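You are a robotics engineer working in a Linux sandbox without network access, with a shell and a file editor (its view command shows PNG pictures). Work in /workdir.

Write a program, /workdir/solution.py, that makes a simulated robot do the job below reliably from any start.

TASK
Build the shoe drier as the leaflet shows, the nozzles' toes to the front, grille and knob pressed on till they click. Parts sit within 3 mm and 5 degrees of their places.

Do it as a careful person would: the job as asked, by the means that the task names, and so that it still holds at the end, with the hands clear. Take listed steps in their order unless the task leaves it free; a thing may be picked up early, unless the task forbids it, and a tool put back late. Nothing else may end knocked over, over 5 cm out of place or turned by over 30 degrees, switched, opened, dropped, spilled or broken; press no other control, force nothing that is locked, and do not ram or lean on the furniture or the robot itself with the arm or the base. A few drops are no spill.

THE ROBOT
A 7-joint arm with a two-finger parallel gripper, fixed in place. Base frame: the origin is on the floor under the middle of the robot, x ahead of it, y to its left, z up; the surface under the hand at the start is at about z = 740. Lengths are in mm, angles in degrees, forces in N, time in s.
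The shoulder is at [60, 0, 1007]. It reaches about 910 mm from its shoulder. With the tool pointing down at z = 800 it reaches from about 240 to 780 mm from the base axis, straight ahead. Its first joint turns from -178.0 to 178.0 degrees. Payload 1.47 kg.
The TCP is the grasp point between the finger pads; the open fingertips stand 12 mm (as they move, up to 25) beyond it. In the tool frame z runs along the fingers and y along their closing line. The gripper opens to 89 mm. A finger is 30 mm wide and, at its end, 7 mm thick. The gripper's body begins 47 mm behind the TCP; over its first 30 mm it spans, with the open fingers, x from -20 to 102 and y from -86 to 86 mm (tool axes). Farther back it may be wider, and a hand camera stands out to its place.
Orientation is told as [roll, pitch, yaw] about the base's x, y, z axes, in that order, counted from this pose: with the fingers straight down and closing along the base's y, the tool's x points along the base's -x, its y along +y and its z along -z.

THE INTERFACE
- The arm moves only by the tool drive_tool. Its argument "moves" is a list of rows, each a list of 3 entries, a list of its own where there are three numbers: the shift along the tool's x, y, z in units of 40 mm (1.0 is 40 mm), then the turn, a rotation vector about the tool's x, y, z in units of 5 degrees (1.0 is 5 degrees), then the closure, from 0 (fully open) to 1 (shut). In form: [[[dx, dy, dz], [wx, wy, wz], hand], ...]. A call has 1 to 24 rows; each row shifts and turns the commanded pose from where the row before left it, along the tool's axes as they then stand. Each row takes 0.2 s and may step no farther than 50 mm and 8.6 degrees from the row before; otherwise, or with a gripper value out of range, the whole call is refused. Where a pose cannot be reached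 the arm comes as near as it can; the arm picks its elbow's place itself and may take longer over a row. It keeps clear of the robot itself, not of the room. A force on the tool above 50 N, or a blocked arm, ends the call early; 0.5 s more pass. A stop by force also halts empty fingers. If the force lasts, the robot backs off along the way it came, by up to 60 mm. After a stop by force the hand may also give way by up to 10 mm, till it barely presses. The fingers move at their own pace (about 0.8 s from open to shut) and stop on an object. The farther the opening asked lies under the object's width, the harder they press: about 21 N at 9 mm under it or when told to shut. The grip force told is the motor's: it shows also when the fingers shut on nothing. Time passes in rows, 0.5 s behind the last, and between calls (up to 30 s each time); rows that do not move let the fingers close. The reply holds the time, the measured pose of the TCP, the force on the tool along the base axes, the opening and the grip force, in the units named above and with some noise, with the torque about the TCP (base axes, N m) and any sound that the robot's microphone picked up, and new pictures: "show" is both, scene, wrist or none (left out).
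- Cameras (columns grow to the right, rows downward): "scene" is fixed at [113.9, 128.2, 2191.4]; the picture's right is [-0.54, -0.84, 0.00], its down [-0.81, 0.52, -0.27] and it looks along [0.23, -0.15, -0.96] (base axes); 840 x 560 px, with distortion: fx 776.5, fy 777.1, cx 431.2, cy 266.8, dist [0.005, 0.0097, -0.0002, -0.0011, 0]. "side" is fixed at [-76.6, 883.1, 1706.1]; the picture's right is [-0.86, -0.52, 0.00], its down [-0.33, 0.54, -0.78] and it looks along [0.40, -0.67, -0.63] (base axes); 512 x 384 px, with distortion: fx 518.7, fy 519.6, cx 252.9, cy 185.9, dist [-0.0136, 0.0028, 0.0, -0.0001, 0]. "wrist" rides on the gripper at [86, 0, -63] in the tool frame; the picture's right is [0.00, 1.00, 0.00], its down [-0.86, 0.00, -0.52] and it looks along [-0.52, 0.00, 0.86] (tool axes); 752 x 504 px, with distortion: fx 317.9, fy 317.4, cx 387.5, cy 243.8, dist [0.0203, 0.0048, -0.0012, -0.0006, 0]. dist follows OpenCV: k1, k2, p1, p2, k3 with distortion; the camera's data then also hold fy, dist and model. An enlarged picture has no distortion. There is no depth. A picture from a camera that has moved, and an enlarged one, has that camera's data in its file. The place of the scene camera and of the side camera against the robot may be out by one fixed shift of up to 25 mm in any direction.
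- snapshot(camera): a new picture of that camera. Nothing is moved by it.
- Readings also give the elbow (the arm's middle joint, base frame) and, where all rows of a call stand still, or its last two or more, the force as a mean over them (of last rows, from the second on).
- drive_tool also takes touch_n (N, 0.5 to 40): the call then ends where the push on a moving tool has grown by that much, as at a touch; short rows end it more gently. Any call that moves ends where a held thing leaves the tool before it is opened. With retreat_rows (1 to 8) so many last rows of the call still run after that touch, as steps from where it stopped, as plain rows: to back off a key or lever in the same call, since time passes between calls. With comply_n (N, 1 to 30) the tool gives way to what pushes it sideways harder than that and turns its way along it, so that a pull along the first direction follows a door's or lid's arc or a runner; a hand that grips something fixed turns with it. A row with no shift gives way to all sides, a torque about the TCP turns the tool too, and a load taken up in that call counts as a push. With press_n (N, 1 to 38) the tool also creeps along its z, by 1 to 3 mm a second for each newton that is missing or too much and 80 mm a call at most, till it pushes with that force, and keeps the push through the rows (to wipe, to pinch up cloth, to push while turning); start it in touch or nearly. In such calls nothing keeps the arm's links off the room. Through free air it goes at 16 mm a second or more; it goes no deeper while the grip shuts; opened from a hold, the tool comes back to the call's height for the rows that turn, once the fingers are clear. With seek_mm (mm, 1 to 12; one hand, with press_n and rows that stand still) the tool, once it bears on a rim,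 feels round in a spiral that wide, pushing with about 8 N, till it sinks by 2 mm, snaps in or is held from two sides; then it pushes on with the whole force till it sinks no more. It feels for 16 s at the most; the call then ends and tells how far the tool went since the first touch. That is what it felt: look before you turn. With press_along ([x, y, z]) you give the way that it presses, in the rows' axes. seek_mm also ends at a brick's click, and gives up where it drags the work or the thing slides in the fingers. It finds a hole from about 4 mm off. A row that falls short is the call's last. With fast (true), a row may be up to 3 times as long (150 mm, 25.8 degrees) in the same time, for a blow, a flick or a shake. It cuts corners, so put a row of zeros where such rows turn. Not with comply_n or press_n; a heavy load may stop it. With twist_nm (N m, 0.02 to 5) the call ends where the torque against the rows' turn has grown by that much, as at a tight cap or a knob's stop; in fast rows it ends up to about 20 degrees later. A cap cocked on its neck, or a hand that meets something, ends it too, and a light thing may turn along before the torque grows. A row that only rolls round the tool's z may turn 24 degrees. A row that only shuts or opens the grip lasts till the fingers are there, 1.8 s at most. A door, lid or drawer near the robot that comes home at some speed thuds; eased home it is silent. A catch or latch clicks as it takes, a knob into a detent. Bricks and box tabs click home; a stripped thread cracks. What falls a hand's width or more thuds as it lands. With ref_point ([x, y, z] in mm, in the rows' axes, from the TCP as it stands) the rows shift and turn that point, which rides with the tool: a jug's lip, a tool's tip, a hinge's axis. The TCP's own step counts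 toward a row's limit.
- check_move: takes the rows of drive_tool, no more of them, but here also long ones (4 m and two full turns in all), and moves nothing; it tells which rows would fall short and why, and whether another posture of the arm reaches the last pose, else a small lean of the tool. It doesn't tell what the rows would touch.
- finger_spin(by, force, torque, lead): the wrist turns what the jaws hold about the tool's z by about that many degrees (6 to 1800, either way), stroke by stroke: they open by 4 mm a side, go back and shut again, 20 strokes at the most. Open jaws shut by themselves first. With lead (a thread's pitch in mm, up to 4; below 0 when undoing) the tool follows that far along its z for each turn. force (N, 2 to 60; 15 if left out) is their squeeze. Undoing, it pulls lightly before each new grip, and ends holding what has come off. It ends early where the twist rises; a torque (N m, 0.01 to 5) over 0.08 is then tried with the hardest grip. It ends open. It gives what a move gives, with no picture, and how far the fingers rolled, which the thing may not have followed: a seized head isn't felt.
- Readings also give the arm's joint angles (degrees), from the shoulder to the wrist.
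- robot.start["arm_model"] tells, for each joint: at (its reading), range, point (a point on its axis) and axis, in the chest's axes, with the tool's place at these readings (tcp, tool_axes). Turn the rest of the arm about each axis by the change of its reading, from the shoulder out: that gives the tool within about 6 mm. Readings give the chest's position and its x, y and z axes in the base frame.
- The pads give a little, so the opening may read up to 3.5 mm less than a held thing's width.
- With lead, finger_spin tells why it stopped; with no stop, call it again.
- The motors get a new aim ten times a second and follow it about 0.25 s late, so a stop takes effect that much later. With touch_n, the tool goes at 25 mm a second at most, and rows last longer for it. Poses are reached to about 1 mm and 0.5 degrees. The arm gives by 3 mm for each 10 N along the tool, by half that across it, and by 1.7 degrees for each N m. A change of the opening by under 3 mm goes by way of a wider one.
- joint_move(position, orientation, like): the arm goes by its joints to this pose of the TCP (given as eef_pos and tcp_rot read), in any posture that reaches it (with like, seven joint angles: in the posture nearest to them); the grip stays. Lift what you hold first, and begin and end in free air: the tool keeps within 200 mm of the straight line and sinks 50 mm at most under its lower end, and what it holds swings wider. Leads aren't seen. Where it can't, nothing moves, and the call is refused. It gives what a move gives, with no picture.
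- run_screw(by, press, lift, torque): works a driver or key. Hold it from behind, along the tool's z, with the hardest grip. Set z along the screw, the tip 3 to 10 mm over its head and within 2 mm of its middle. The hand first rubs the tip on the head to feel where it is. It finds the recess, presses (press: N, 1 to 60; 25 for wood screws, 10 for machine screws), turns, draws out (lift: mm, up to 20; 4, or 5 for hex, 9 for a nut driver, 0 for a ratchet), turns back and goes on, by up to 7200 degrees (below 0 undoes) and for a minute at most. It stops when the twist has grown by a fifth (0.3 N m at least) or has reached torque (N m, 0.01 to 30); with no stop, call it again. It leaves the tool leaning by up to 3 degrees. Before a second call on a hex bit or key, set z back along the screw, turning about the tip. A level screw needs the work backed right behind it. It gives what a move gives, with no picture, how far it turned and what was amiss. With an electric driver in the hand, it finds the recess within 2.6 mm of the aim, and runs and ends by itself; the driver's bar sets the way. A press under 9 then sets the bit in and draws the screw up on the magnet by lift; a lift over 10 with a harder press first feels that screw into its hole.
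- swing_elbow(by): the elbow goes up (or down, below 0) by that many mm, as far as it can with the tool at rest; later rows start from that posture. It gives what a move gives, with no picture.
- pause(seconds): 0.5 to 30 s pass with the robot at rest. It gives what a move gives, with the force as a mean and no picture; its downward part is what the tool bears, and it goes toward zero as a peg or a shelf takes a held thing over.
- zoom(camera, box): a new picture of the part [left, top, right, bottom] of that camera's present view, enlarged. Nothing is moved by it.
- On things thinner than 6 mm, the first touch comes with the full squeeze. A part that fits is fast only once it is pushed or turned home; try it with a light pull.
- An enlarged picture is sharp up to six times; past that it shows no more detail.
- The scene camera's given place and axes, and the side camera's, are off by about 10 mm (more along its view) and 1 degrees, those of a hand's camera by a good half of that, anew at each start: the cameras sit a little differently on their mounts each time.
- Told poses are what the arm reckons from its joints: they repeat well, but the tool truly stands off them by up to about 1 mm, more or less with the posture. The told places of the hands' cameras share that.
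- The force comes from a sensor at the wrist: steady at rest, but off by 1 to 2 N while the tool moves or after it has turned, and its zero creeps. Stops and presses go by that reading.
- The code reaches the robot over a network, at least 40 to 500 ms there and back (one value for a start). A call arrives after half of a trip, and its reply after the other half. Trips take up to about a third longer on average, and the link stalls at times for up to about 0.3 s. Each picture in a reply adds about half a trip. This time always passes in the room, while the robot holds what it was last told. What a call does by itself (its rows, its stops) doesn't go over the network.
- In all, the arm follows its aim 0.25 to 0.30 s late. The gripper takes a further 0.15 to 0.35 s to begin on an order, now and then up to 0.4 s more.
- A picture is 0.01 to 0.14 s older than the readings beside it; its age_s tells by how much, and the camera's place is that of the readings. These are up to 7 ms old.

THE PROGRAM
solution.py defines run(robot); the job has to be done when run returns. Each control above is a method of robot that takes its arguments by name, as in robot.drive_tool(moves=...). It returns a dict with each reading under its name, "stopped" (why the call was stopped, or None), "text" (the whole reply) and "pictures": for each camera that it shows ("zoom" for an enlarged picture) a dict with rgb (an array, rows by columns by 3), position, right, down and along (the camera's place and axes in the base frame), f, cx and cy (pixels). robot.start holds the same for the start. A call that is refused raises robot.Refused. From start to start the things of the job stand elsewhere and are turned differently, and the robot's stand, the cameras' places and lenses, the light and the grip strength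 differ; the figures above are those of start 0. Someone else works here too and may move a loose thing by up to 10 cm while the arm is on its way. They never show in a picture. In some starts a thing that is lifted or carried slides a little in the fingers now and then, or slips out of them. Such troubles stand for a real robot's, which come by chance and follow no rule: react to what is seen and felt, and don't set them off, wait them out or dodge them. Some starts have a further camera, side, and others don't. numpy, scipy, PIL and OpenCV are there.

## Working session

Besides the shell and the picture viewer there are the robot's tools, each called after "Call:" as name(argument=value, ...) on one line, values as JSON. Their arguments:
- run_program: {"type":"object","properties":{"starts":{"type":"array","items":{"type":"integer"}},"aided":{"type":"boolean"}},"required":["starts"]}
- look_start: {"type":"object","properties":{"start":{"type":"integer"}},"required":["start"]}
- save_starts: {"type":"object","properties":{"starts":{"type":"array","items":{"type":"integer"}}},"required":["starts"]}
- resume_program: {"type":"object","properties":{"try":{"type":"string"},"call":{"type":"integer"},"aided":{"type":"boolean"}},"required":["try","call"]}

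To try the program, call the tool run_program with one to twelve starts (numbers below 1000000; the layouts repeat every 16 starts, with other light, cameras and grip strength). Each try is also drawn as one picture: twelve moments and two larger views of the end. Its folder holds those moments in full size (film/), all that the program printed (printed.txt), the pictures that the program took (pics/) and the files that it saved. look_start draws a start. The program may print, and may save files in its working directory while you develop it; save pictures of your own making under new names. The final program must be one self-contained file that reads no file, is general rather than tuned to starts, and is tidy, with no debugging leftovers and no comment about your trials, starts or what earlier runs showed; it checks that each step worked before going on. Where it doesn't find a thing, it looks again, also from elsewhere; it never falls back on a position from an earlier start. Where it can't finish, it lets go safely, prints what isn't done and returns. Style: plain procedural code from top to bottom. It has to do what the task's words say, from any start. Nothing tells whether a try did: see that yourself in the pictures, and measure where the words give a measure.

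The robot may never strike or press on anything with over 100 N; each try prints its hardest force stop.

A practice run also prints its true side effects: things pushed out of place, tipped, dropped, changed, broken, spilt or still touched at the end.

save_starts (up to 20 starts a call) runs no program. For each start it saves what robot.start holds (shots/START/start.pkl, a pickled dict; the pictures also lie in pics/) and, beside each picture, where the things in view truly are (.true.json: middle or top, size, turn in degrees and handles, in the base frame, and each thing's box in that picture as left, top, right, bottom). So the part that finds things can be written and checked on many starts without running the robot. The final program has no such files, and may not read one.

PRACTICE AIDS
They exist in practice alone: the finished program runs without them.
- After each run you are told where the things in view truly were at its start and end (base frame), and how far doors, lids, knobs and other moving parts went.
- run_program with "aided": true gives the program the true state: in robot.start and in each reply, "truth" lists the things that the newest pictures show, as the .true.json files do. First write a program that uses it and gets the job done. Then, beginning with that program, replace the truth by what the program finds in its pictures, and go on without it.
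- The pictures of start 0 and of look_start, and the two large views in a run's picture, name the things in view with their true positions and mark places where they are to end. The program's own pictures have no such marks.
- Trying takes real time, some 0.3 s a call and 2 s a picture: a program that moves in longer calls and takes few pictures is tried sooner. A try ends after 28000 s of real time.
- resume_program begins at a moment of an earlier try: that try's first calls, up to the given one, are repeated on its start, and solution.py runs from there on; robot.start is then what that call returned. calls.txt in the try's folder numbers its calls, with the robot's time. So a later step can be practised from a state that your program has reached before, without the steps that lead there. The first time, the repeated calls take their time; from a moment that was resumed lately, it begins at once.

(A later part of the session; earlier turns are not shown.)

```bash
cd /workdir && cat src/c_arm.py src/f_plan.py
```

```text
# ---------------------------------------------------------------- the arm

WRIST_REACH = 640


def arm_at(cell, joints):
    """The joints' points and axes and the tool's pose, for each row of joint angles."""
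    model, count = cell["arm"], len(joints)
    frame = np.tile(cell["chest"], (count, 1, 1))
    points, axes = np.zeros((2, count, 7, 3))
    for i in range(7):
        point, axis = np.array(model["point"][i]), unit(np.array(model["axis"][i]))
        points[:, i] = frame[:, :3, :3] @ point + frame[:, :3, 3]
        axes[:, i] = frame[:, :3, :3] @ axis
        step = np.tile(np.eye(4), (count, 1, 1))
        step[:, :3, :3] = Rotation.from_rotvec(
            np.outer(joints[:, i] - model["at"][i], axis), degrees=True).as_matrix()
        step[:, :3, 3] = point - step[:, :3, :3] @ point
        frame = frame @ step
    tool = shift(*model["tcp"])
    tool[:3, :3] = Rotation.from_matrix(np.transpose(model["tool_axes"])).as_matrix()
    return points, axes, frame @ tool


def postures(cell, poses, reach=WRIST_REACH):
    """Elbow-up joint angles for each pose, and whether they reach it with some room to spare."""
    poses = np.array(poses)
    shoulder = apply(cell["chest"], cell["arm"]["point"][0])
    low, high = np.transpose(cell["arm"]["range"])
    along, across = poses[:, :3, 2], poses[:, :3, 0]
    level = across + (along - UP) * across[:, 2:] / np.maximum(1 - along[:, 2:], 0.1)
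    joints = np.tile([0, 10, 0, 100, 0, 70, 0.0], (len(poses), 1))
    joints[:, 0] = heading(poses[:, :3, 3] - 200 * along - shoulder)
    joints[:, 6] = wrapped(joints[:, 0] - heading(level))
    for _ in range(18):
        points, axes, tool = arm_at(cell, joints)
        twist = np.radians(spin_of(poses[:, :3, :3] @ tool[:, :3, :3].transpose(0, 2, 1)))
        miss = np.hstack([poses[:, :3, 3] - tool[:, :3, 3], 200 * twist])
        rates = np.concatenate([np.cross(axes, tool[:, None, :3, 3] - points), 200 * axes], -1)
        step = (rates @ np.linalg.solve(rates.transpose(0, 2, 1) @ rates + 100 * np.eye(6),
                                        miss[..., None]))[..., 0]
        joints += np.degrees(step) / np.maximum(np.abs(step).max(1, keepdims=True) / 0.3, 1)
    wrist = points[:, 5] - shoulder
    reached = ((norm(miss, axis=1) < 1) & (joints > low + 3).all(1) & (joints < high - 3).all(1)
               & (np.abs(joints[:, 2::2]) < (70, 100, 160)).all(1) & (joints[:, 1] > -50) & (np.abs(joints[:, 5]) > 10)
               & (norm(wrist, axis=1) < reach) & (norm(wrist[:, :2], axis=1) > 140))
    return joints, reached


def arm_balls(cell, joints):
    """Centres of balls, 50 mm in radius, that cover the forearm and the wrist."""
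    points, axes, tool = arm_at(cell, np.atleast_2d(joints))
    balls = [tool[:, :3, 3] - back * tool[:, :3, 2] for back in (180, 220, 250)]
    balls += [points[:, 5] - back * axes[:, 4] + side * axes[:, 5]
              for back in (0, 60, 120) for side in (-45, 0, 45)]
    balls += [points[:, 5] - back * axes[:, 4] for back in (180, 240, 300)]
    return np.stack(balls, 1)


def obstacles(cell, but=()):
    solids = (placed(cell["bench"], BENCH + placed(cell["leaflet"], LEAFLET))
              + placed(cell["base"], SHAPES["base"]))
    for part in cell["parts"]:
        if not any(part is other for other in (*but, cell["held"])):
            solids += placed(part["pose"], SHAPES[part["kind"]])
    return solids


def swept(poses, points):
    poses = np.array(poses)
    return points @ poses[:, :3, :3].transpose(0, 2, 1) + poses[:, None, :3, 3]


def note(cell, reply):
    cell["reply"] = reply
    cell["tool"] = shift(*(reply["eef_pos"] + cell["bias"])) @ turn("xyz", reply["tcp_rot"]) @ POINTING_DOWN
    # A catch snaps or clicks as it takes, and pops as it comes undone.
    for sound in re.findall("snap|click|pop", str(reply.get("heard"))):
        cell["clicked"] = sound != "pop"
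    return reply


def between(a, b, share):
    pose = a @ spin(share * spin_of(inv(a) @ b))
    return moved_to(pose, a[:3, 3] + share * (b[:3, 3] - a[:3, 3]))


def drive(cell, poses, step=40, **options):
    """Move through the poses. True if the tool got to the last of them."""
    track = [cell["tool"]]
    for pose in poses:
        start = track[-1]
        change = inv(start) @ pose
        count = int(max(norm(change[:3, 3]) / step, norm(spin_of(change)) / 8)) + 1
        track += [between(start, pose, (i + 1) / count) for i in range(count)]
    # A short last row brings the tool in gently and exactly.
    last = norm(track[-1][:3, 3] - track[-2][:3, 3])
    if last > 6:
        track.insert(-1, between(track[-2], track[-1], 1 - 2.5 / last))
    closure = 1 - cell["width"] / FULL_WIDTH
    changes = [inv(a) @ b for a, b in zip(track, track[1:])]
    rows = [[(c[:3, 3] / 40).tolist(), (spin_of(c) / 5).tolist(), closure] for c in changes]
    for first in range(0, len(rows), 24):
        if note(cell, cell["robot"].drive_tool(moves=rows[first:first + 24], **options))["stopped"]:
            return False
        if not close(cell["tool"], track[min(first + 24, len(rows))], 6, 4):
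            return False
    return True


def stand(cell, rows=1, **options):
    row = [[0, 0, 0], [0, 0, 0], 1 - cell["width"] / FULL_WIDTH]
    return note(cell, cell["robot"].drive_tool(moves=[row] * rows, **options))


def set_width(cell, width):
    cell["width"] = float(np.clip(width, 0, FULL_WIDTH))
    return stand(cell)["width"]


def raised(cell, pose, height):
    """The pose lifted to a height, and drawn in as far as the arm needs to reach it."""
    pose = shift(0, 0, max(height - pose[2, 3], 0)) @ pose
    outward = unit(pose[:3, 3] * (1, 1, 0)) * np.sign(norm(pose[:2, 3]) - 480)
    options = [shift(*(-back * outward)) @ pose for back in range(0, 200, 20)]
    joints, reached = postures(cell, options)
    return options[reached.argmax()], joints[reached.argmax()]


def route(cell, goal):
    """The lowest way to the goal that passes well over everything: its first pose and its postures; or None."""
    outline = skin(finger_solids(cell["width"]) + body_solids(), 14)
    if cell["held"]:
        outline = np.vstack([outline, apply(cell["grip"], skin(SHAPES[cell["held"]["kind"]], 10))])
    solids, start = obstacles(cell), cell["tool"]
    room = distance(solids, swept([start, goal], outline), 30).min(1)
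    for level in range(105, 420, 25):
        ends = []
        for pose in (start, goal):
            hang = pose[2, 3] - apply(pose, outline)[:, 2].min()
            ends.append(raised(cell, pose, cell["bench"][2, 3] + level + hang))
        (up, first), (over, last) = ends
        joints = np.linspace(first, last, 25)
        arc = arm_at(cell, joints)[2]
        legs = [[between(a, b, share) for share in np.linspace(0, 1, 9)]
                for a, b in ((start, up), (goal, over))]
        if (all(distance(solids, swept(leg, outline), 30).min() > min(gap - 2, 6)
                for leg, gap in zip(legs, room))
                and distance(solids, swept(arc, outline), 30).min() > 18
                and distance(solids, arm_balls(cell, joints), 80).min() > 60):
            return up, first, last
    return None


def swing_arm(cell, joints):
    """Go to a posture by the joints; if the robot declines that, by rows along the same path."""
    arc = arm_at(cell, np.linspace(cell["reply"]["joint angles"], joints, 12))[2]
    angles = Rotation.from_matrix((arc[-1] @ POINTING_DOWN)[:3, :3]).as_euler("xyz", degrees=True)
    try:
        return not note(cell, cell["robot"].joint_move(
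            position=arc[-1, :3, 3].tolist(), orientation=angles.tolist(), like=joints.tolist()))["stopped"]
    except cell["robot"].Refused as refusal:
        trace("STOPPED refused", refusal)
        return drive(cell, arc[1:])


def travel(cell, goal):
    """Go up, over and down to the goal. True if the tool got there."""
    way = route(cell, goal)
    if way is None:
        trace("NO ROUTE")
        return False
    up, first, last = way
    stages = np.linspace(first, last, int(abs(last - first)[0] / 60) + 2)[1:]
    if not (drive(cell, [up]) and all(swing_arm(cell, joints) for joints in stages)):
        return False
    return drive(cell, [goal]) or not cell["reply"]["stopped"] and drive(cell, [goal], step=10)


# ---------------------------------------------------------------- choosing grasps

MARGIN = 12     # the fingers open this much wider than the part
LIFT = 60       # length of the straight way to and from a grasp
CELL, EXTENT = 2, np.array([[-420, -760], [520, 760]])

# How high over a part's foot the fingers' lowest corner may be, the better one first.
FINGER_HEIGHTS = {"filter": (7.5, 4), "grille": (6, 10), "cartridge": (19, 26), "knob": (3.5, 6),
                  "collar": (3, 5.5), "air tube": (55, 40), "riser": (36, 22), "nozzle": (20, 25)}

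# A nozzle on its side is held from heel to toe, from end to end or across the neck: frame and width.
SIDE_HOLDS = ((HEAD @ shift(0, 0, -2), 75), (shift(-6, 0, 31.5) @ turn("y", 90), 63),
              (shift(0, 0, 11) @ turn("x", 180), 36))


def pinch(width, pitch, beyond):
    """A tool pose with the origin between the pads, whose corners go no more than `beyond` past it along x."""
    short = max(12 * np.sin(np.radians(abs(pitch))) + 15.5 * np.cos(np.radians(pitch)) - beyond, 0)
    return (POINTING_DOWN @ shift(-np.sign(pitch) * short, 0, 0) @ turn("y", pitch)
            @ shift(0, 0, 12 - fingertip(width)))


def holds_of(kind, pitch):
    """The ways to hold a part with the fingers at this pitch: tool pose, width, family and flaw of each."""
    period, sizes, holds = PERIODS.get(kind, 15), np.ptp(skin(SHAPES[kind], 1), axis=0).round(), []
    yaws = range(0, 360, period // 2 if kind in PERIODS else period)
    for yaw, rank, over in itertools.product(yaws, (0, 1), (False, True)):
        width = sizes[0] if yaw % 180 else sizes[1]
        height = (FINGER_HEIGHTS[kind][rank] + 12 * np.cos(np.radians(pitch))
                  + 15.5 * np.sin(np.radians(abs(pitch))))
        frame = shift(0, 0, HEIGHTS[kind] - height if over else height) @ turn("zx", (yaw, 180 * over))
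        family = yaw % period, pitch, rank, over and kind not in TWO_ENDED
        if kind != "nozzle":
            # With a steep pitch the fingers stay short of a long part's far side, on which it may be lying.
            beyond = min(10, width / 2 - 3) if abs(pitch) > 30 and sizes[2] > 40 else 30
            holds.append((frame @ pinch(width, pitch, beyond), width, family, rank + (width > sizes[:2].min())))
        elif not over:
            # The pads bear on both neck and head, best with the camera at the heel, where it sees the plug.
            holds.append((shift(-9, 0, 0) @ frame @ pinch(36, pitch, 30), 36, family, rank + 2 * (yaw != 0)))
    for (rank, (frame, width)), yaw in itertools.product(enumerate(SIDE_HOLDS * (kind == "nozzle")), (90, 270)):
        holds.append((frame @ turn("z", yaw) @ pinch(width, pitch, 9), width, (yaw, pitch, rank, False), 2))
    return holds


def grasps_of(kind):
    """Tool poses in a part's frame. Those of one family hold the part alike."""
    pitches = [0] + [side * pitch for pitch in (12, 24, 35, 45, 55, 70, 90) for side in (-1, 1)]
    poses, widths, families, flaws = map(np.array, zip(*[hold for pitch in pitches for hold in holds_of(kind, pitch)]))
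    return {"poses": poses, "widths": widths, "flaws": flaws + np.abs(families[:, 1]) / 45,
            "families": np.unique(families, axis=0, return_inverse=True)[1].ravel()}


GRASPS = {kind: grasps_of(kind) for kind in KIT}


def squared(kind, pose):
    """The pose of a round part, turned about its axis till its y is level."""
    if kind in PERIODS:
        return pose
    return pose @ turn("z", heading(pose[2, :3] + 0.03 * pose[0, :3]))


def backed(tools, length):
    """Tool poses drawn back upward, along the pads."""
    tools = np.array(tools)
    tools[..., :3, 3] += length * unit(UP - tools[..., 2:3, 1] * tools[..., :3, 1])
    return tools


def skyline(cell, but):
    """Maps of the height of all that is on the bench, widened by 4, 6, 10 and 16 mm."""
    floor = grid(*[range(low, high, CELL) for low, high in EXTENT.T], [-20])[:, :, 0]
    heights = np.full(floor.shape[:2], -10, np.float32)
    for body in placed(inv(cell["bench"]), obstacles(cell, but)):
        middle, extent = body["pose"][:2, 3] - EXTENT[0], np.abs(body["pose"][:2, :3]) @ body["half"]
        window = tuple(slice(max(int(low / CELL), 0), max(int(high / CELL) + 2, 0))
                       for low, high in zip(middle - extent, middle + extent))
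        first, last = crossing(body, floor[window], floor[window] + 1000 * UP)
        heights[window] = np.maximum(heights[window], np.where(last > first, 1000 * last - 20, -10))
    return [cv2.dilate(heights, cv2.getStructuringElement(cv2.MORPH_ELLIPSE, (size, size)))
            for size in (5, 7, 11, 17)]


def efforts(cell, maps, tools, widths):
    """What each tool pose costs in lean, twist and closeness to things; infinite where it won't do."""
    lean = np.degrees(np.arccos(np.clip(-tools[:, 2, 2], -1, 1)))
    cost = np.full(len(tools), np.inf)
    for width in set(widths):
        index = np.flatnonzero((widths == width) & (lean < 60) & (np.abs(tools[:, 2, 1]) < 0.4))
        if not len(index):
            continue
        joints, free = postures(cell, tools[index])
        free &= postures(cell, backed(tools[index], LIFT))[1]
        free &= distance(obstacles(cell), arm_balls(cell, joints), 70).min(1) > 60
        shut, wide = finger_solids(width), finger_solids(min(width + MARGIN, FULL_WIDTH))
        tips, rest = skin(shut[::5] + wide[::5], 5), skin(wide[1:5] + wide[6:] + body_solids(), 9)
        closeness = np.zeros(len(index))
        for points, clearance, least in ((tips, 1.2, 0), (rest, 5, 1)):
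            points = np.hstack([swept(inv(cell["bench"]) @ backed(tools[index], back), points)
                                for back in (0, LIFT / 2)])
            i, j = np.moveaxis(np.clip((points[..., :2] - EXTENT[0]) / CELL + 0.5, 0,
                                       np.array(maps[0].shape) - 1).astype(int), -1, 0)
            hits = [(points[..., 2] - clearance < heights[i, j]).any(1) for heights in maps[least:]]
            free &= ~hits[0]
            closeness += np.sum(hits, 0)
        strain = (joints[:, 6] / 110) ** 2 + (joints[:, 4] / 60) ** 2 + (lean[index] / 35) ** 2
        cost[index] = np.where(free, strain + 0.7 * closeness, np.inf)
    return cost


def grasp_efforts(cell, maps, kind, pose):
    grasps = GRASPS[kind]
    return efforts(cell, maps, squared(kind, pose) @ grasps["poses"], grasps["widths"]) + grasps["flaws"] / 2


def transfer(kind, here, there):
    """For each grasp, the cost of taking a part with it at one pose and leaving it at another."""
    families = GRASPS[kind]["families"]
    least = np.full(families.max() + 1, np.inf)
    np.minimum.at(least, families, there)
    return here + least[families]


def free_spots(cell, part):
    """A few roomy places on the mat, within easy reach."""
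    points = apply(cell["bench"], grid(range(-160, 61, 10), range(-360, 361, 10), [10]).reshape(-1, 3))
    room = distance([body for body in obstacles(cell, [part]) if body["pose"][2, 3] > cell["bench"][2, 3]], points, 110)
    merit, spots = np.where(room > 45, room - 0.15 * np.abs(norm(points[:, :2], axis=1) - 560), -np.inf), []
    while len(spots) < 3 and np.isfinite(merit.max()):
        spots.append(points[merit.argmax()] - 10 * UP)
        merit[norm(points - spots[-1], axis=1) < 120] = -np.inf
    return spots


def way_stations(cell, part, stance):
    """Poses in which the part can be set down for a while."""
    kind, others = part["kind"], obstacles(cell, [part])
    poses = [shift(*spot) @ turn("z", heading(spot)) @ pose
             for spot in free_spots(cell, part) for pose in attitudes(kind, stance, 45)]
    return [pose for pose in poses if distance(others, apply(pose, SKINS[kind]) + 12 * UP, 15).min() > 10]


def plan(cell, part, goal, stops, but=()):
    """The cost, the first grasp and the first resting pose of the best way to the goal, by so many stops at most."""
    kind, maps = part["kind"], skyline(cell, [part, *but])
    here = grasp_efforts(cell, maps, kind, part["pose"])
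    for tool in cell["failed"]:
        here += 2 * close(tool, squared(kind, part["pose"]) @ GRASPS[kind]["poses"], 25, 35)
    poses = [goal]
    if stops and np.isfinite(here.min()):
        poses += way_stations(cell, part, "standing") + (way_stations(cell, part, "lying") if stops > 1 else [])
    there = [grasp_efforts(cell, maps, kind, pose) for pose in poses]
    to_go = [0] + [np.inf] * (len(poses) - 1)
    for _ in range(stops):
        onward = np.min([cost + rest for cost, rest in zip(there, to_go)], axis=0)
        to_go = [0] + [transfer(kind, cost, onward).min() + 3 for cost in there[1:]]
    costs = np.array([transfer(kind, here, cost) + rest for cost, rest in zip(there, to_go)])
    station, grasp = np.unravel_index(costs.argmin(), costs.shape)
    return {"cost": costs.min(), "part": part, "grasp": grasp, "station": poses[station] if station else None}


def best_plan(cell, parts, goal):
    """The best way to bring one of the parts to the goal; if none is free, a way to clear a neighbour off it."""
    for stops in (0, 1, 2):
        plans = [way for way in (plan(cell, part, goal, stops) for part in parts) if np.isfinite(way["cost"])]
        if plans:
            # A tube that lies needs the arm low, so it goes before the drier has grown.
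            return min(plans, key=lambda way: (way["part"]["kind"] != "air tube" or way["part"]["pose"][2, 2] > 0.5,
                                               way["cost"]))
    for count, part in itertools.product((1, 2, 3, 5), parts):
        neighbours = sorted((other for other in cell["parts"] if other is not part and other["place"] is None),
                            key=lambda other: norm(other["pose"][:3, 3] - part["pose"][:3, 3]))[:count]
        if neighbours and np.isfinite(plan(cell, part, goal, 2, neighbours)["cost"]):
            for stance in ("standing", "lying"):
                for pose in way_stations(cell, neighbours[-1], stance):
                    if norm(pose[:3, 3] - part["pose"][:3, 3]) > 200:
                        way = plan(cell, neighbours[-1], pose, 0)
                        if np.isfinite(way["cost"]):
                            return dict(way, station=pose)
    return None
```

```bash
cd /workdir && cat src/d_sight.py
```

```text
# ---------------------------------------------------------------- pictures

BINS = 12

# Ranges of hue, saturation and brightness.
COLOURS = {
    "knob": ((-15, 10), (0.35, 1), (0.08, 2)),
    "cartridge": ((100, 170), (0.22, 1), (0.04, 2)),
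    "riser": ((34, 55), (0.55, 1), (0.08, 2)),
    "collar": ((208, 235), (0.3, 1), (0.08, 2)),
    "filter": ((5, 27), (0.1, 1), (0.25, 2)),
    "air tube": ((0, 360), (0, 0.22), (0.05, 0.62)),
    "grille": ((0, 360), (0, 0.3), (0, 0.3)),
    "nozzle": ((0, 360), (0, 0.3), (0, 0.3)),
    "leaflet": ((0, 360), (0, 0.18), (0.4, 2)),
}


def project(view, points):
    """Pixels of points; those behind the camera fall far outside the picture."""
    q = local(view, points)
    return view["centre"] + view["f"] * q[..., :2] / np.maximum(q[..., 2:], 1)


def in_picture(view, pixels, border=3):
    return ((pixels >= border) & (pixels < np.array(view["image"].shape[1::-1]) - 1 - border)).all(-1)


def pixel_index(view, pixels):
    rows, columns = view["image"].shape[:2]
    return (np.clip(pixels[..., 1] + 0.5, 0, rows - 1).astype(int),
            np.clip(pixels[..., 0] + 0.5, 0, columns - 1).astype(int))


def take_view(cell, point=None, radius=None):
    """A picture from the hand: all that it sees, or enlarged round a point."""
    lens = cell["robot"].start["pictures"]["wrist"]
    size = np.array(lens["rgb"].shape[1::-1])
    middle, half = size / 2, size / 2
    if point is not None:
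        q = apply(inv(cell["tool"] @ CAMERA), point)
        half = size * np.clip(lens["f"] * radius / max(q[2], 1) / size[1], 0.1, 0.5)
        middle = np.clip([lens["cx"], lens["cy"]] + lens["f"] * q[:2] / max(q[2], 1), half, size - half)
    box = np.round([*(middle - half), *(middle + half)]).astype(int).tolist()
    picture = cell["robot"].zoom(camera="wrist", box=box)["pictures"]["zoom"]
    view = as_view(cell, picture, cell["reply"]["width"])
    # The tool's readings are kept in step with the places told for its camera.
    tool = view["told"] @ inv(CAMERA)
    cell["bias"] += 0.2 * (tool - cell["tool"])[:3, 3]
    cell["tool"] = tool
    return view


def colour_masks(image):
    hsv, masks = cv2.cvtColor(image / 255, cv2.COLOR_RGB2HSV), {}
    for kind, ranges in COLOURS.items():
        low, high = np.float32(ranges).T
        above = hsv - low
        above[..., 0] %= 360
        masks[kind] = cv2.inRange(above, np.zeros(3), np.float64(high - low)) > 0
    return masks


def as_view(cell, picture, width):
    told = shift(*picture["position"])
    told[:3, :3] = Rotation.from_matrix(
        np.transpose([picture["right"], picture["down"], picture["along"]])).as_matrix()
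    image = cv2.GaussianBlur(np.float32(picture["rgb"] / cell["white"]), (0, 0), 0.8)
    slopes = np.array([cv2.Sobel(image, -1, *order) / 8 for order in ((1, 0), (0, 1))])
    slopes = np.take_along_axis(slopes, norm(slopes, axis=0).argmax(-1)[None, ..., None], -1)[..., 0]
    # The least slope that counts as an edge grows with the grain and the brightness.
    faint = 2.5 * np.percentile(norm(slopes, axis=0), 35) + 0.008 * image.max(-1) + 0.15
    across, down = np.clip(100 * slopes / faint, -20000, 20000).astype(np.int16)
    edge = cv2.Canny(across, down, 100, 180, L2gradient=True) > 0
    facing = np.arctan2(slopes[1], slopes[0]) / np.pi * BINS
    # For each direction, the distance to the nearest edge that faces it, in quarter pixels.
    gaps = []
    for i in range(BINS):
        alike = edge & (np.abs((facing - i + BINS / 2) % BINS - BINS / 2) < 1.3)
        gaps.append(np.minimum(4 * cv2.distanceTransform(np.uint8(~alike), cv2.DIST_L2, 3), 255))
    pose = told @ cell["mount"]
    return {"told": told, "pose": pose, "f": picture["f"],
            "centre": np.array([picture["cx"], picture["cy"]]) - 0.5,
            "image": image, "faint": faint, "gaps": np.uint8(gaps), "colours": colour_masks(image),
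            "fingers": placed(told @ inv(CAMERA), finger_solids(width)) + placed(pose, HOOD)}


def viewpoint(cell, target, eye):
    """A tool pose that puts the camera at or near the eye, looking at the target; or None."""
    easy = 430 * unit(target * (1, 1, 0)) + (0, 0, max(eye[2], cell["bench"][2, 3] + 380))
    outline = skin(finger_solids(FULL_WIDTH) + body_solids(), 20)
    solids = obstacles(cell)
    for share in np.linspace(0, 1, 6):
        at = eye + share * (easy - eye)
        poses = [shift(*at) @ swing(-UP, target - at) @ turn("z", roll) @ POINTING_DOWN @ inv(CAMERA)
                 for roll in range(0, 360, 15)]
        joints, reached = postures(cell, poses)
        reached &= distance(solids, swept(poses, outline), 50).min(1) > 40
        reached &= distance(solids, arm_balls(cell, joints), 100).min(1) > 80
        effort = norm(spin_of(inv(cell["tool"]) @ poses), axis=1) + 0.6 * np.abs(joints[:, 6])
        if reached.any():
            return poses[np.where(reached, effort, np.inf).argmin()]
    return None


def look(cell, target, eye, radius=None):
    """Go and look at the target. Gives a list: the view, if the camera got there."""
    pose = viewpoint(cell, target, eye)
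    if pose is None or not travel(cell, pose):
        return []
    return [take_view(cell, target if radius else None, radius)]


# ---------------------------------------------------------------- fitting shapes to pictures

SKINS = {kind: np.vstack([skin(solids, 9), (0, 0, 0)]) for kind, solids in SHAPES.items()}
HEIGHTS = {kind: points[:, 2].max() for kind, points in SKINS.items()}


def middle_of(kind, pose):
    return apply(pose, (0, 0, HEIGHTS[kind] / 2))


def nudged(pose, pivot, change):
    """The pose after a shift and a turn (six numbers) in the pivot's frame."""
    return pivot @ shift(*change[:3]) @ spin(change[3:]) @ inv(pivot) @ pose


def pixel_rates(view, points, pivot):
    """How the points' pixels move with each of the six numbers of a nudge."""
    axes = pivot[:3, :3].T[:, None]
    moves = np.concatenate([np.broadcast_to(axes, (3, len(points), 3)),
                            np.radians(np.cross(axes, points - pivot[:3, 3]))])
    return (project(view, points + 0.01 * moves) - project(view, points)) / 0.01


def visible_edges(kind, pose, view, others=()):
    """Points on the edges that the view should show, with their pixels and normals."""
    solids, eye = placed(pose, SHAPES[kind]), view["pose"][:3, 3]
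    # Fine marks run together from afar or at a glancing angle.
    face = pose @ (HEAD if kind == "nozzle" else shift(0, 0, HEIGHTS[kind]))
    blurred = (kind in ("filter", "cartridge") and pixels_per_mm(view, pose[:3, 3]) < 1.4
               or kind != "base" and angle_between(eye - face[:3, 3], face[:3, 2]) > 70)
    edges = [apply(pose, np.concatenate(MARKS[kind]))] if kind in MARKS and not blurred else []
    for body in solids if kind != "base" else []:
        # Creases where two solids of a part meet hardly show.
        own = edges_of(body, eye)
        edges.append(own[distance([other for other in solids if other is not body], own[:, 0], 4) > 3.5])
    edges = np.concatenate(edges)
    pixels = project(view, edges)
    keep = in_picture(view, pixels[:, 0]) & ~hidden([*solids, *others], edges[:, 0], eye)
    normals = unit(pixels[keep, 1] - pixels[keep, 0]) @ [[0, 1], [-1, 0]]
    return edges[keep, 0], pixels[keep, 0], normals


def in_the_way(kind, pose, view, others):
    """The fingers and other solids that come near the line of sight to a part."""
    sight = np.linspace(middle_of(kind, pose), view["pose"][:3, 3], 30)
    size = norm(np.ptp(SKINS[kind], axis=0)) / 2 + 10
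    return [body for body in view["fingers"] + list(others) if distance([body], sight, size).min() < size]


def edge_gaps(view, pixels, normals):
    """Distance in pixels to the nearest edge that runs the same way."""
    facing = np.round(heading(normals) / 180 * BINS).astype(int) % BINS
    return view["gaps"][(facing, *pixel_index(view, pixels))] / np.float32(4)


def edge_offsets(view, pixels, normals, reach):
    """How far along each normal the likeliest edge lies, and how clear it is (0: there is none)."""
    steps = np.arange(-np.ceil(reach) - 1, np.ceil(reach) + 1.1, 0.5)
    profile = 0
    for aside in (-1.2, 0, 1.2):
        at = pixels + aside * normals @ [[0, 1], [-1, 0]]
        at = np.float32(at[:, None] + steps[:, None] * normals[:, None])
        profile += cv2.remap(view["image"], at, None, cv2.INTER_CUBIC, borderMode=cv2.BORDER_REPLICATE) / 3
    slope = np.abs(profile[:, 2:] - profile[:, :-2]).max(-1) / view["faint"][pixel_index(view, pixels)][:, None]
    before, peak, after, steps = slope[:, :-2], slope[:, 1:-1], slope[:, 2:], steps[2:-2]
    clear = ((peak >= before) & (peak > after) & (peak > 1)) * peak / (peak + 5)
    best = np.arange(len(pixels)), (clear * np.exp(-(steps / reach) ** 2)).argmax(1)
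    fine = 0.25 * (before - after)[best] / np.minimum((before - 2 * peak + after)[best], -1e-6)
    return np.where(clear[best] > 0, steps[best[1]] + fine, 0), clear[best]


def pixels_per_mm(view, point):
    return view["f"] / max(local(view, point)[2], 1)


def search(kind, pose, views, spread, axes=np.eye(4), others=()):
    """The pose, within about `spread` along and about the axes, whose edges lie best on the pictures'."""
    spread, draws = np.array(spread, float), np.random.default_rng(0)
    blockers = [in_the_way(kind, pose, view, others) for view in views]
    for scale in (1, 0.7, 0.45, 0.3, 0.18, 0.1):
        pivot = moved_to(axes, middle_of(kind, pose))
        changes = draws.normal(size=(400, 6)) * spread * scale * draws.uniform(0.2, 1, (400, 1))
        changes[0] = 0
        scores = np.zeros(len(changes))
        for view, solids in zip(views, blockers):
            points, pixels, normals = visible_edges(kind, pose, view, solids)
            gaps = edge_gaps(view, pixels + np.tensordot(changes, pixel_rates(view, points, pivot), 1), normals)
            slack = max(0.4 * spread[:3].max() * scale * pixels_per_mm(view, pivot[:3, 3]), 1)
            scores += (1 / (1 + (gaps / slack) ** 2)).sum(1)
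        pose = nudged(pose, pivot, changes[scores.argmax()])
    return pose


def refine(kind, pose, views, spread, axes=np.eye(4), others=(), reaches=(3, 2, 1.5)):
    """Settle the pose on the nearest edges, to a fraction of a pixel."""
    blockers = [in_the_way(kind, pose, view, others) for view in views]
    stiffness, total = 1 / np.maximum(spread, 1e-4) ** 2, np.zeros(6)
    for reach in reaches:
        pivot = moved_to(axes, middle_of(kind, pose))
        rows = [np.zeros((0, 8))]
        for view, solids in zip(views, blockers):
            points, pixels, normals = visible_edges(kind, pose, view, solids)
            if len(points):
                rates = (pixel_rates(view, points, pivot) * normals).sum(-1).T
                rows.append(np.column_stack([rates, *edge_offsets(view, pixels, normals, reach)]))
        rows = np.concatenate(rows)
        rates, offsets, change = rows[:, :6], rows[:, 6], np.zeros(6)
        for _ in range(6):
            weighed = rates.T * rows[:, 7] / (1 + (3 * (offsets - rates @ change) / reach) ** 2) ** 1.5
            change = np.linalg.solve(weighed @ rates + np.diag(stiffness), weighed @ offsets - stiffness * total)
        pose, total = nudged(pose, pivot, change), total + change
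    return pose


def edge_match(kind, pose, views, others=()):
    """The share of the expected edge points that the views do show, and how many were expected."""
    hits = [np.zeros(0)]
    for view in views:
        _, pixels, normals = visible_edges(kind, pose, view, in_the_way(kind, pose, view, others))
        slack = max(1.2, 0.7 * pixels_per_mm(view, middle_of(kind, pose)))
        hits.append(edge_gaps(view, pixels, normals) <= slack)
    hits = np.concatenate(hits)
    return hits.sum() / max(len(hits), 1), len(hits)


# ---------------------------------------------------------------- the base and the camera's mount

SPIGOT_TOPS = 821


def spot_base(view, level):
    """The base's pose from its six dark openings, with the spigots' tops near that level; or None."""
    xs = np.arange(-600, 600, 3)
    plane = grid(xs + view["pose"][0, 3], xs + view["pose"][1, 3], [level])[:, :, 0]
    flat = cv2.remap(view["image"].min(-1), np.float32(project(view, plane)), None, cv2.INTER_LINEAR)
    ring = np.abs(norm(grid(range(-7, 8), range(-7, 8)), axis=-1) - 6.5) < 0.5
    around, inside = cv2.erode(flat, np.uint8(ring)), cv2.blur(flat, (3, 3))
    holes = cv2.blur(cv2.dilate(np.maximum(around - inside, 0) / (around + 30), np.ones((4, 4))), (3, 3))
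    best = 0, None
    for yaw in range(0, 360, 2):
        offsets = np.round(apply(turn("z", yaw), [(*at, 0) for at in SPIGOTS + SOCKETS])[:, :2] / 3)
        score = sum(np.roll(holes, -offset.astype(int), (0, 1)) for offset in offsets)
        if score.max() > best[0]:
            best = score.max(), shift(*plane.reshape(-1, 3)[score.argmax()] - 71 * UP) @ turn("z", yaw)
    return base_in(view, best[1], (5, 5, 12, 0, 0, 2)) if best[0] > 0.8 else None


def base_in(view, pose, spread):
    for scale in (1, 0.3):
        pose = search("base", pose, [view], np.multiply(spread, scale))
    pose = refine("base", pose, [view], (5, 5, 5, 1, 1, 2), reaches=(4, 3, 2, 1.5))
    share, count = edge_match("base", pose, [view])
    return pose if share > 0.7 and count > 110 else None


def find_base(cell):
    """Look down from over the bench, in one direction after another, till the base shows."""
    facing = heading(cell["tool"][:3, 3])
    for aside in (0, -35, 35, -70, 70):
        angle = float(wrapped(facing + aside))
        pose = turn("z", angle) @ shift(450, 0, 1130) @ turn("z", 180) @ POINTING_DOWN @ turn("y", 25)
        swing_arm(cell, postures(cell, [pose])[0][0])
        base = spot_base(take_view(cell), SPIGOT_TOPS)
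        if base is not None:
            cell["base"] = cell["bench"] = shift(*base[:3, 3]) @ turn("z", heading(base[:3, 0]))
            return True
    return False


def calibrate(cell):
    """Find the camera's true mount, the colour of the light and the base's exact pose together."""
    target, sightings = apply(cell["base"], (0, 0, 60)), []
    facing = heading(target) + 180
    for yaw, tilt, away in ((0, 31, 330), (60, 5, 300), (120, -5, 310), (0, -5, 270), (-60, 25, 350), (-120, -5, 310)):
        camera = turn("z", facing + yaw) @ POINTING_DOWN @ turn("y", tilt) @ CAMERA
        pose = moved_to(camera, target - away * camera[:3, 2]) @ inv(CAMERA)
        if travel(cell, raised(cell, pose, 0)[0]):
            view = take_view(cell, target, 150)
            seen = spot_base(view, cell["base"][2, 3] + 71)
            if seen is not None:
                sightings.append((view, seen))
    if len(sightings) < 4:
        return False
    marks = np.concatenate(MARKS["base"])[::6, 0]

    def unpack(values):
        return shift(*values[:3]) @ spin(values[3:6]), cell["base"] @ shift(*values[6:9]) @ turn("z", values[9])

    def misses(values):
        mount, base = unpack(values)
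        return np.ravel([project(dict(view, pose=view["told"] @ mount), apply(base, marks))
                         - project(view, apply(seen, marks)) for view, seen in sightings])

    result = least_squares(misses, np.zeros(10), loss="soft_l1", f_scale=0.5)
    if np.median(np.abs(result.fun)) > 0.8:
        return False
    cell["mount"], cell["base"] = unpack(result.x)
    cell["bench"] = cell["base"]
    lid = grid(np.linspace(-8, 8, 3), np.linspace(-120, 120, 25), [45]).reshape(-1, 3)
    shades = np.concatenate([view["image"][pixel_index(view, project(view, apply(seen, lid)))]
                             for view, seen in sightings]) * cell["white"]
    shades = shades[shades.max(1) <= max(235, np.percentile(shades.max(1), 15))]
    cell["white"] = np.median(shades / shades.mean(1, keepdims=True), axis=0)
    return True


def bench_views(cell, aside, height):
    """Views of the whole bench, each taken that far aside from what it shows."""
    stops = [(-150, y) for y in (-420, -210, 0, 210, 420)] + [(50, y) for y in (380, 210, 0, -210, -420)]
    return [view for x, y in stops
            for view in look(cell, *apply(cell["bench"], [(0.7 * x, y, 0), (x, y + aside, height)]))]


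def views_round(cell, point, spread, height, radius=None):
    return [view for angle in (180, 70, -70)
            for view in look(cell, point, point + apply(turn("z", heading(point) + angle), (spread, 0, height)), radius)]


def new_cell(robot):
    chest = shift(*robot.start["chest position"])
    chest[:3, :3] = Rotation.from_matrix(np.transpose(robot.start["chest axes"])).as_matrix()
    cell = {"robot": robot, "arm": robot.start["arm_model"], "chest": chest, "width": FULL_WIDTH,
            "bias": np.zeros(3), "mount": np.eye(4), "white": np.ones(3),
            "leaflet": shift(150, 0, -10) @ turn("y", -58), "parts": [], "held": None, "failed": [], "clicked": False}
    note(cell, robot.start)
    return cell
```

```bash
cd /workdir && cat src/e_find.py
```

```text
# ---------------------------------------------------------------- finding the loose parts

KIT = {"knob": 1, "cartridge": 2, "riser": 2, "collar": 4, "filter": 1, "air tube": 4, "grille": 1, "nozzle": 4}

# The least turn about its z after which a part looks the same; the others are round.
PERIODS = {"filter": 180, "grille": 180, "nozzle": 360}
TWO_ENDED = ("collar", "air tube")


def ranked(pairs):
    """Pairs of a score and a pose, the best first."""
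    return sorted(pairs, key=lambda pair: -pair[0])


def coloured(kind, view, pixels):
    return view["colours"][kind][pixel_index(view, pixels)]


def colour_match(kind, pose, views, others=()):
    points, hits = apply(pose, SKINS[kind]), [np.zeros(0)]
    for view in views:
        pixels = project(view, points)
        keep = in_picture(view, pixels) & ~hidden(in_the_way(kind, pose, view, others), points, view["pose"][:3, 3])
        hits.append(coloured(kind, view, pixels[keep]))
    hits = np.concatenate(hits)
    return hits.sum() / max(len(hits), 1)


def likeness(kind, pose, views, others=()):
    """How well the views bear out a part at this pose, from 0 to 1. In a single view, colour counts for less."""
    share, count = edge_match(kind, pose, views, others)
    tint = np.clip(colour_match(kind, pose, views, others) / 0.55, 0.75 if len(views) == 1 else 0, 1)
    return share * min(count / 30, 1) * tint


def tilts_of(kind, stance):
    """Turns that bring a part into a stance: standing, lying, or leaning on something at any angle."""
    if stance == "standing":
        return [np.eye(4)]
    if stance == "leaning":
        return [turn("zx", (side, slope)) for slope in range(25, 90 if kind in TWO_ENDED else 180, 25)
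                for side in np.arange(0, PERIODS.get(kind, 1), 28 / np.sin(np.radians(slope)))]
    if kind == "nozzle":
        # The weight of its toe rolls it over a little.
        return [swing(np.array([0.18, side, -0.04]), UP) for side in (-1, 1)]
    return ([turn("x", 90)] + [turn("y", 90)] * (kind in PERIODS)
            + [turn("x", 180)] * (kind not in (*TWO_ENDED, "cartridge")))


def attitudes(kind, stance, step):
    """Poses of a part in a stance, with its middle over the origin and its lowest point level with it."""
    poses = []
    for tilt in tilts_of(kind, stance):
        pose = tilt @ shift(0, 0, -HEIGHTS[kind] / 2)
        pose = shift(0, 0, -apply(pose, SKINS[kind])[:, 2].min()) @ pose
        period = PERIODS.get(kind, 1) if abs(tilt[2, 2]) > 0.99 else 360
        if kind in TWO_ENDED and stance == "lying":
            period = 180
        poses += [turn("z", yaw) @ pose for yaw in range(0, period, step)]
    return poses


def on_ground(cell, spots):
    """The points of the table, the mat or the base's lid at these places on the bench."""
    points = apply(cell["bench"], np.insert(spots, 2, -10, axis=-1))
    for frame, body in ((cell["bench"], MAT), (cell["base"], SHAPES["base"][0])):
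        body, = placed(frame, [body])
        over = (np.abs(local(body, points)) < body["half"])[..., :2].all(-1)
        points[over, 2] = body["pose"][2, 3] + body["half"][2]
    return points


def best_views(views, point, others, count):
    """The nearest views in which the space round the point is in sight."""
    probes = point + np.array([[0, 0, 20], [25, 0, 20], [-25, 0, 20], [0, 25, 20], [0, -25, 20], [0, 0, 70]])
    costs = []
    for view in views:
        eye = view["pose"][:3, 3]
        seen = in_picture(view, project(view, probes)) & ~hidden(view["fingers"] + others, probes, eye)
        costs.append(norm(eye - point) + 600 * (1 - seen.mean()) if seen.mean() > 0.4 else np.inf)
    return [views[i] for i in np.argsort(costs)[:count] if np.isfinite(costs[i])]


def tiles_in(cell, views):
    """The bench in squares: for each, points on the ground and the views that show it best."""
    tiles, square = [], grid(*[np.arange(-22, 23, 4)] * 2).reshape(-1, 2)
    for spot in grid(range(-235, 250, 48), range(-552, 553, 48)).reshape(-1, 2):
        points = on_ground(cell, spot + square)
        seen = best_views(views, points.mean(0), placed(cell["base"], SHAPES["base"][:1]), 3)
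        if len(seen) > 1:
            tiles.append((points, seen))
    return tiles


def guesses(kind, poses, tiles, count):
    """The likeliest few of the poses, each at its best place, for every tile that shows the part's colour."""
    found = []
    for points, views in tiles:
        middle, scored = points.mean(0), []
        for pose in poses:
            sample = apply(pose, SKINS[kind][::len(SKINS[kind]) // 16])
            tint = np.mean([coloured(kind, view, project(view, points[:, None] + sample)) for view in views], (0, 2))
            if tint.max() < 0.2:
                break
            places, scores = points[tint > 0.4], []
            if len(places):
                for view in views:
                    edges, _, normals = visible_edges(kind, shift(*middle) @ pose, view)
                    gaps = edge_gaps(view, project(view, places[:, None] - middle + edges), normals)
                    scores.append(1 / (1 + (gaps / (2.5 * pixels_per_mm(view, middle))) ** 2))
                scores = np.hstack(scores + [np.zeros((len(places), 5))]).mean(1)
                scores *= np.minimum(tint[tint > 0.4] + 0.3, 1)
                scored.append((scores.max(), shift(*places[scores.argmax()]) @ pose))
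        found += ranked(scored)[:count]
    return [pose for score, pose in ranked(found) if score > 0.4]


def fitted(kind, pose, views, others, reach=3):
    """The best fit near a resting pose, with its likeness: level, or leaning if that is clearly better."""
    best = -1, pose
    for lean in (0, 14, 10, 5):
        spread = reach, reach, 0.3 * lean, lean, lean, 8
        fit = refine(kind, search(kind, best[1], views, spread, others=others), views, spread, others=others)
        score = likeness(kind, fit, views, others) - 0.06 * (lean > 0) - 0.06 * (fit[2, 2] < -0.5)
        if score > best[0]:
            best = score, fit
        if best[0] > 0.8:
            break
    return best


def overlaps(cell, kind, pose):
    """Whether a part at this pose would share its room with something known."""
    filled = [dict(body, bore=0) for part in cell["parts"] for body in placed(part["pose"], SHAPES[part["kind"]])]
    points = apply(pose, SKINS[kind])
    behind = placed(cell["bench"] @ cell["leaflet"], [block((0, 305), (-205, 205), (-200, 0))])
    return ((distance(filled, points, 5) < 1) | (distance(obstacles(cell) + behind, points, 5) < -4)).mean() > 0.12


def missing(cell, kind):
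    return KIT[kind] - sum(part["kind"] == kind for part in cell["parts"])


def empty_seats(cell):
    return sorted(set(range(len(SEATS))) - {part["place"] for part in cell["parts"]})


def find_in_seat(cell, views):
    """Add a part that was lost from sight at the next seat, if it is in there after all."""
    for place in empty_seats(cell)[:1]:
        kind, pose = SEATS[place]["kind"], cell["base"] @ SEATS[place]["pose"]
        if missing(cell, kind):
            near, others = best_views(views, middle_of(kind, pose), [], 4), obstacles(cell)
            fits = [fitted(kind, pose @ turn("z", yaw), near, others, 2) for yaw in range(0, PERIODS.get(kind, 1), 20)]
            score, pose = ranked(fits)[0]
            trace("in seat", kind, score)
            if score > 0.55:
                cell["parts"].append({"kind": kind, "pose": pose, "place": None})


def stray_tiles(cell, kind, views):
    """The few places that show the part's colour where no known part accounts for it, as tiles with depth."""
    points = on_ground(cell, grid(range(-260, 270, 6), range(-580, 581, 6)).reshape(-1, 2))
    points = np.concatenate([points + height * UP for height in (12, 26, 40)])
    points = points[distance(obstacles(cell), points, 6) > 5]
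    seen, tinted = np.zeros((2, len(points)))
    for view in views:
        known = np.zeros(view["image"].shape[:2], np.uint8)
        outlines = [apply(part["pose"], SKINS[part["kind"]]) for part in cell["parts"]]
        for outline in outlines + [skin([body], 30) for body in view["fingers"]]:
            if local(view, outline)[:, 2].min() > 5:
                cv2.fillConvexPoly(known, cv2.convexHull(np.int32(project(view, outline))), 1)
        pixels = project(view, points)
        free = in_picture(view, pixels) & (cv2.dilate(known, np.ones((5, 5)))[pixel_index(view, pixels)] == 0)
        free &= ~hidden(placed(cell["base"], SHAPES["base"][:1]), points, view["pose"][:3, 3])
        seen += free
        tinted += free & coloured(kind, view, pixels)
    points, tiles = points[(tinted > 1) & (tinted > 0.7 * seen)], []
    while len(points) > 5 and len(tiles) < 4:
        blob = points[max(KDTree(points).query_ball_point(points, 35), key=len)].mean(0)
        points = points[norm(points - blob, axis=1) > 45]
        square = on_ground(cell, apply(inv(cell["bench"]), blob)[:2] + grid(*[range(-20, 21, 5)] * 2).reshape(-1, 2))
        tiles.append((np.concatenate([square + height * UP for height in (0, 8, 16, 24)]),
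                      best_views(views, square.mean(0), obstacles(cell), 3)))
        trace("stray", kind, blob, len(points), len(tiles[-1][1]))
    return [tile for tile in tiles if len(tile[1]) > 1]


def find_parts(cell, views):
    """Add the parts that are not known yet, as far as the views show them."""
    tiles, fits = tiles_in(cell, views), {kind: [] for kind in KIT}
    for stance, enough in (("standing", 0.68), ("lying", 0.6), ("leaning", 0.5)):
        for kind in KIT:
            if not missing(cell, kind):
                continue
            others, tried = obstacles(cell), []
            if stance == "leaning":
                starts = guesses(kind, attitudes(kind, stance, 24), stray_tiles(cell, kind, views), 4)
            else:
                starts = guesses(kind, attitudes(kind, stance, 15), tiles, 1)
            for pose in starts:
                middle = middle_of(kind, pose)
                if stance == "leaning" or (len(tried) < missing(cell, kind) + 4 and not overlaps(cell, kind, pose)
                                           and all(norm(middle - other) > 12 for other in tried)):
                    tried.append(middle)
                    fits[kind].append(fitted(kind, pose, best_views(views, middle, [], 4), others))
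            for score, pose in ranked(fits[kind]):
                trace("fit", kind, stance, round(score, 2), overlaps(cell, kind, pose), middle_of(kind, pose), pose[2, :3])
                if score > enough and missing(cell, kind) and not overlaps(cell, kind, pose):
                    cell["parts"].append({"kind": kind, "pose": pose, "place": None})


def find_leaflet(cell, views):
    """Fit the leaflet behind the mat: pale just inside its outline and not just outside."""
    inside = [(8, y, 0) for y in range(-200, 201, 40)] + [(x, y, 0) for x in range(10, 100, 20) for y in (-205, 205)]
    outside = np.array(inside) + [(-12, 0, 0) if x == 8 else (0, 10 * np.sign(y), 0) for x, y, _ in inside]
    poses = np.array([shift(x, y, -10) @ lean for lean in [turn("yz", (-58, yaw)) for yaw in range(-8, 9)]
                      for x in range(135, 190, 4) for y in range(-160, 161, 4)])
    points, scores = swept(cell["bench"] @ poses, np.vstack([inside, outside])), 0
    for view in views:
        pixels = project(view, points)
        scores += (coloured("leaflet", view, pixels) & in_picture(view, pixels)) @ np.repeat([1, -1], len(inside))
    cell["leaflet"] = poses[scores.argmax()]
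```

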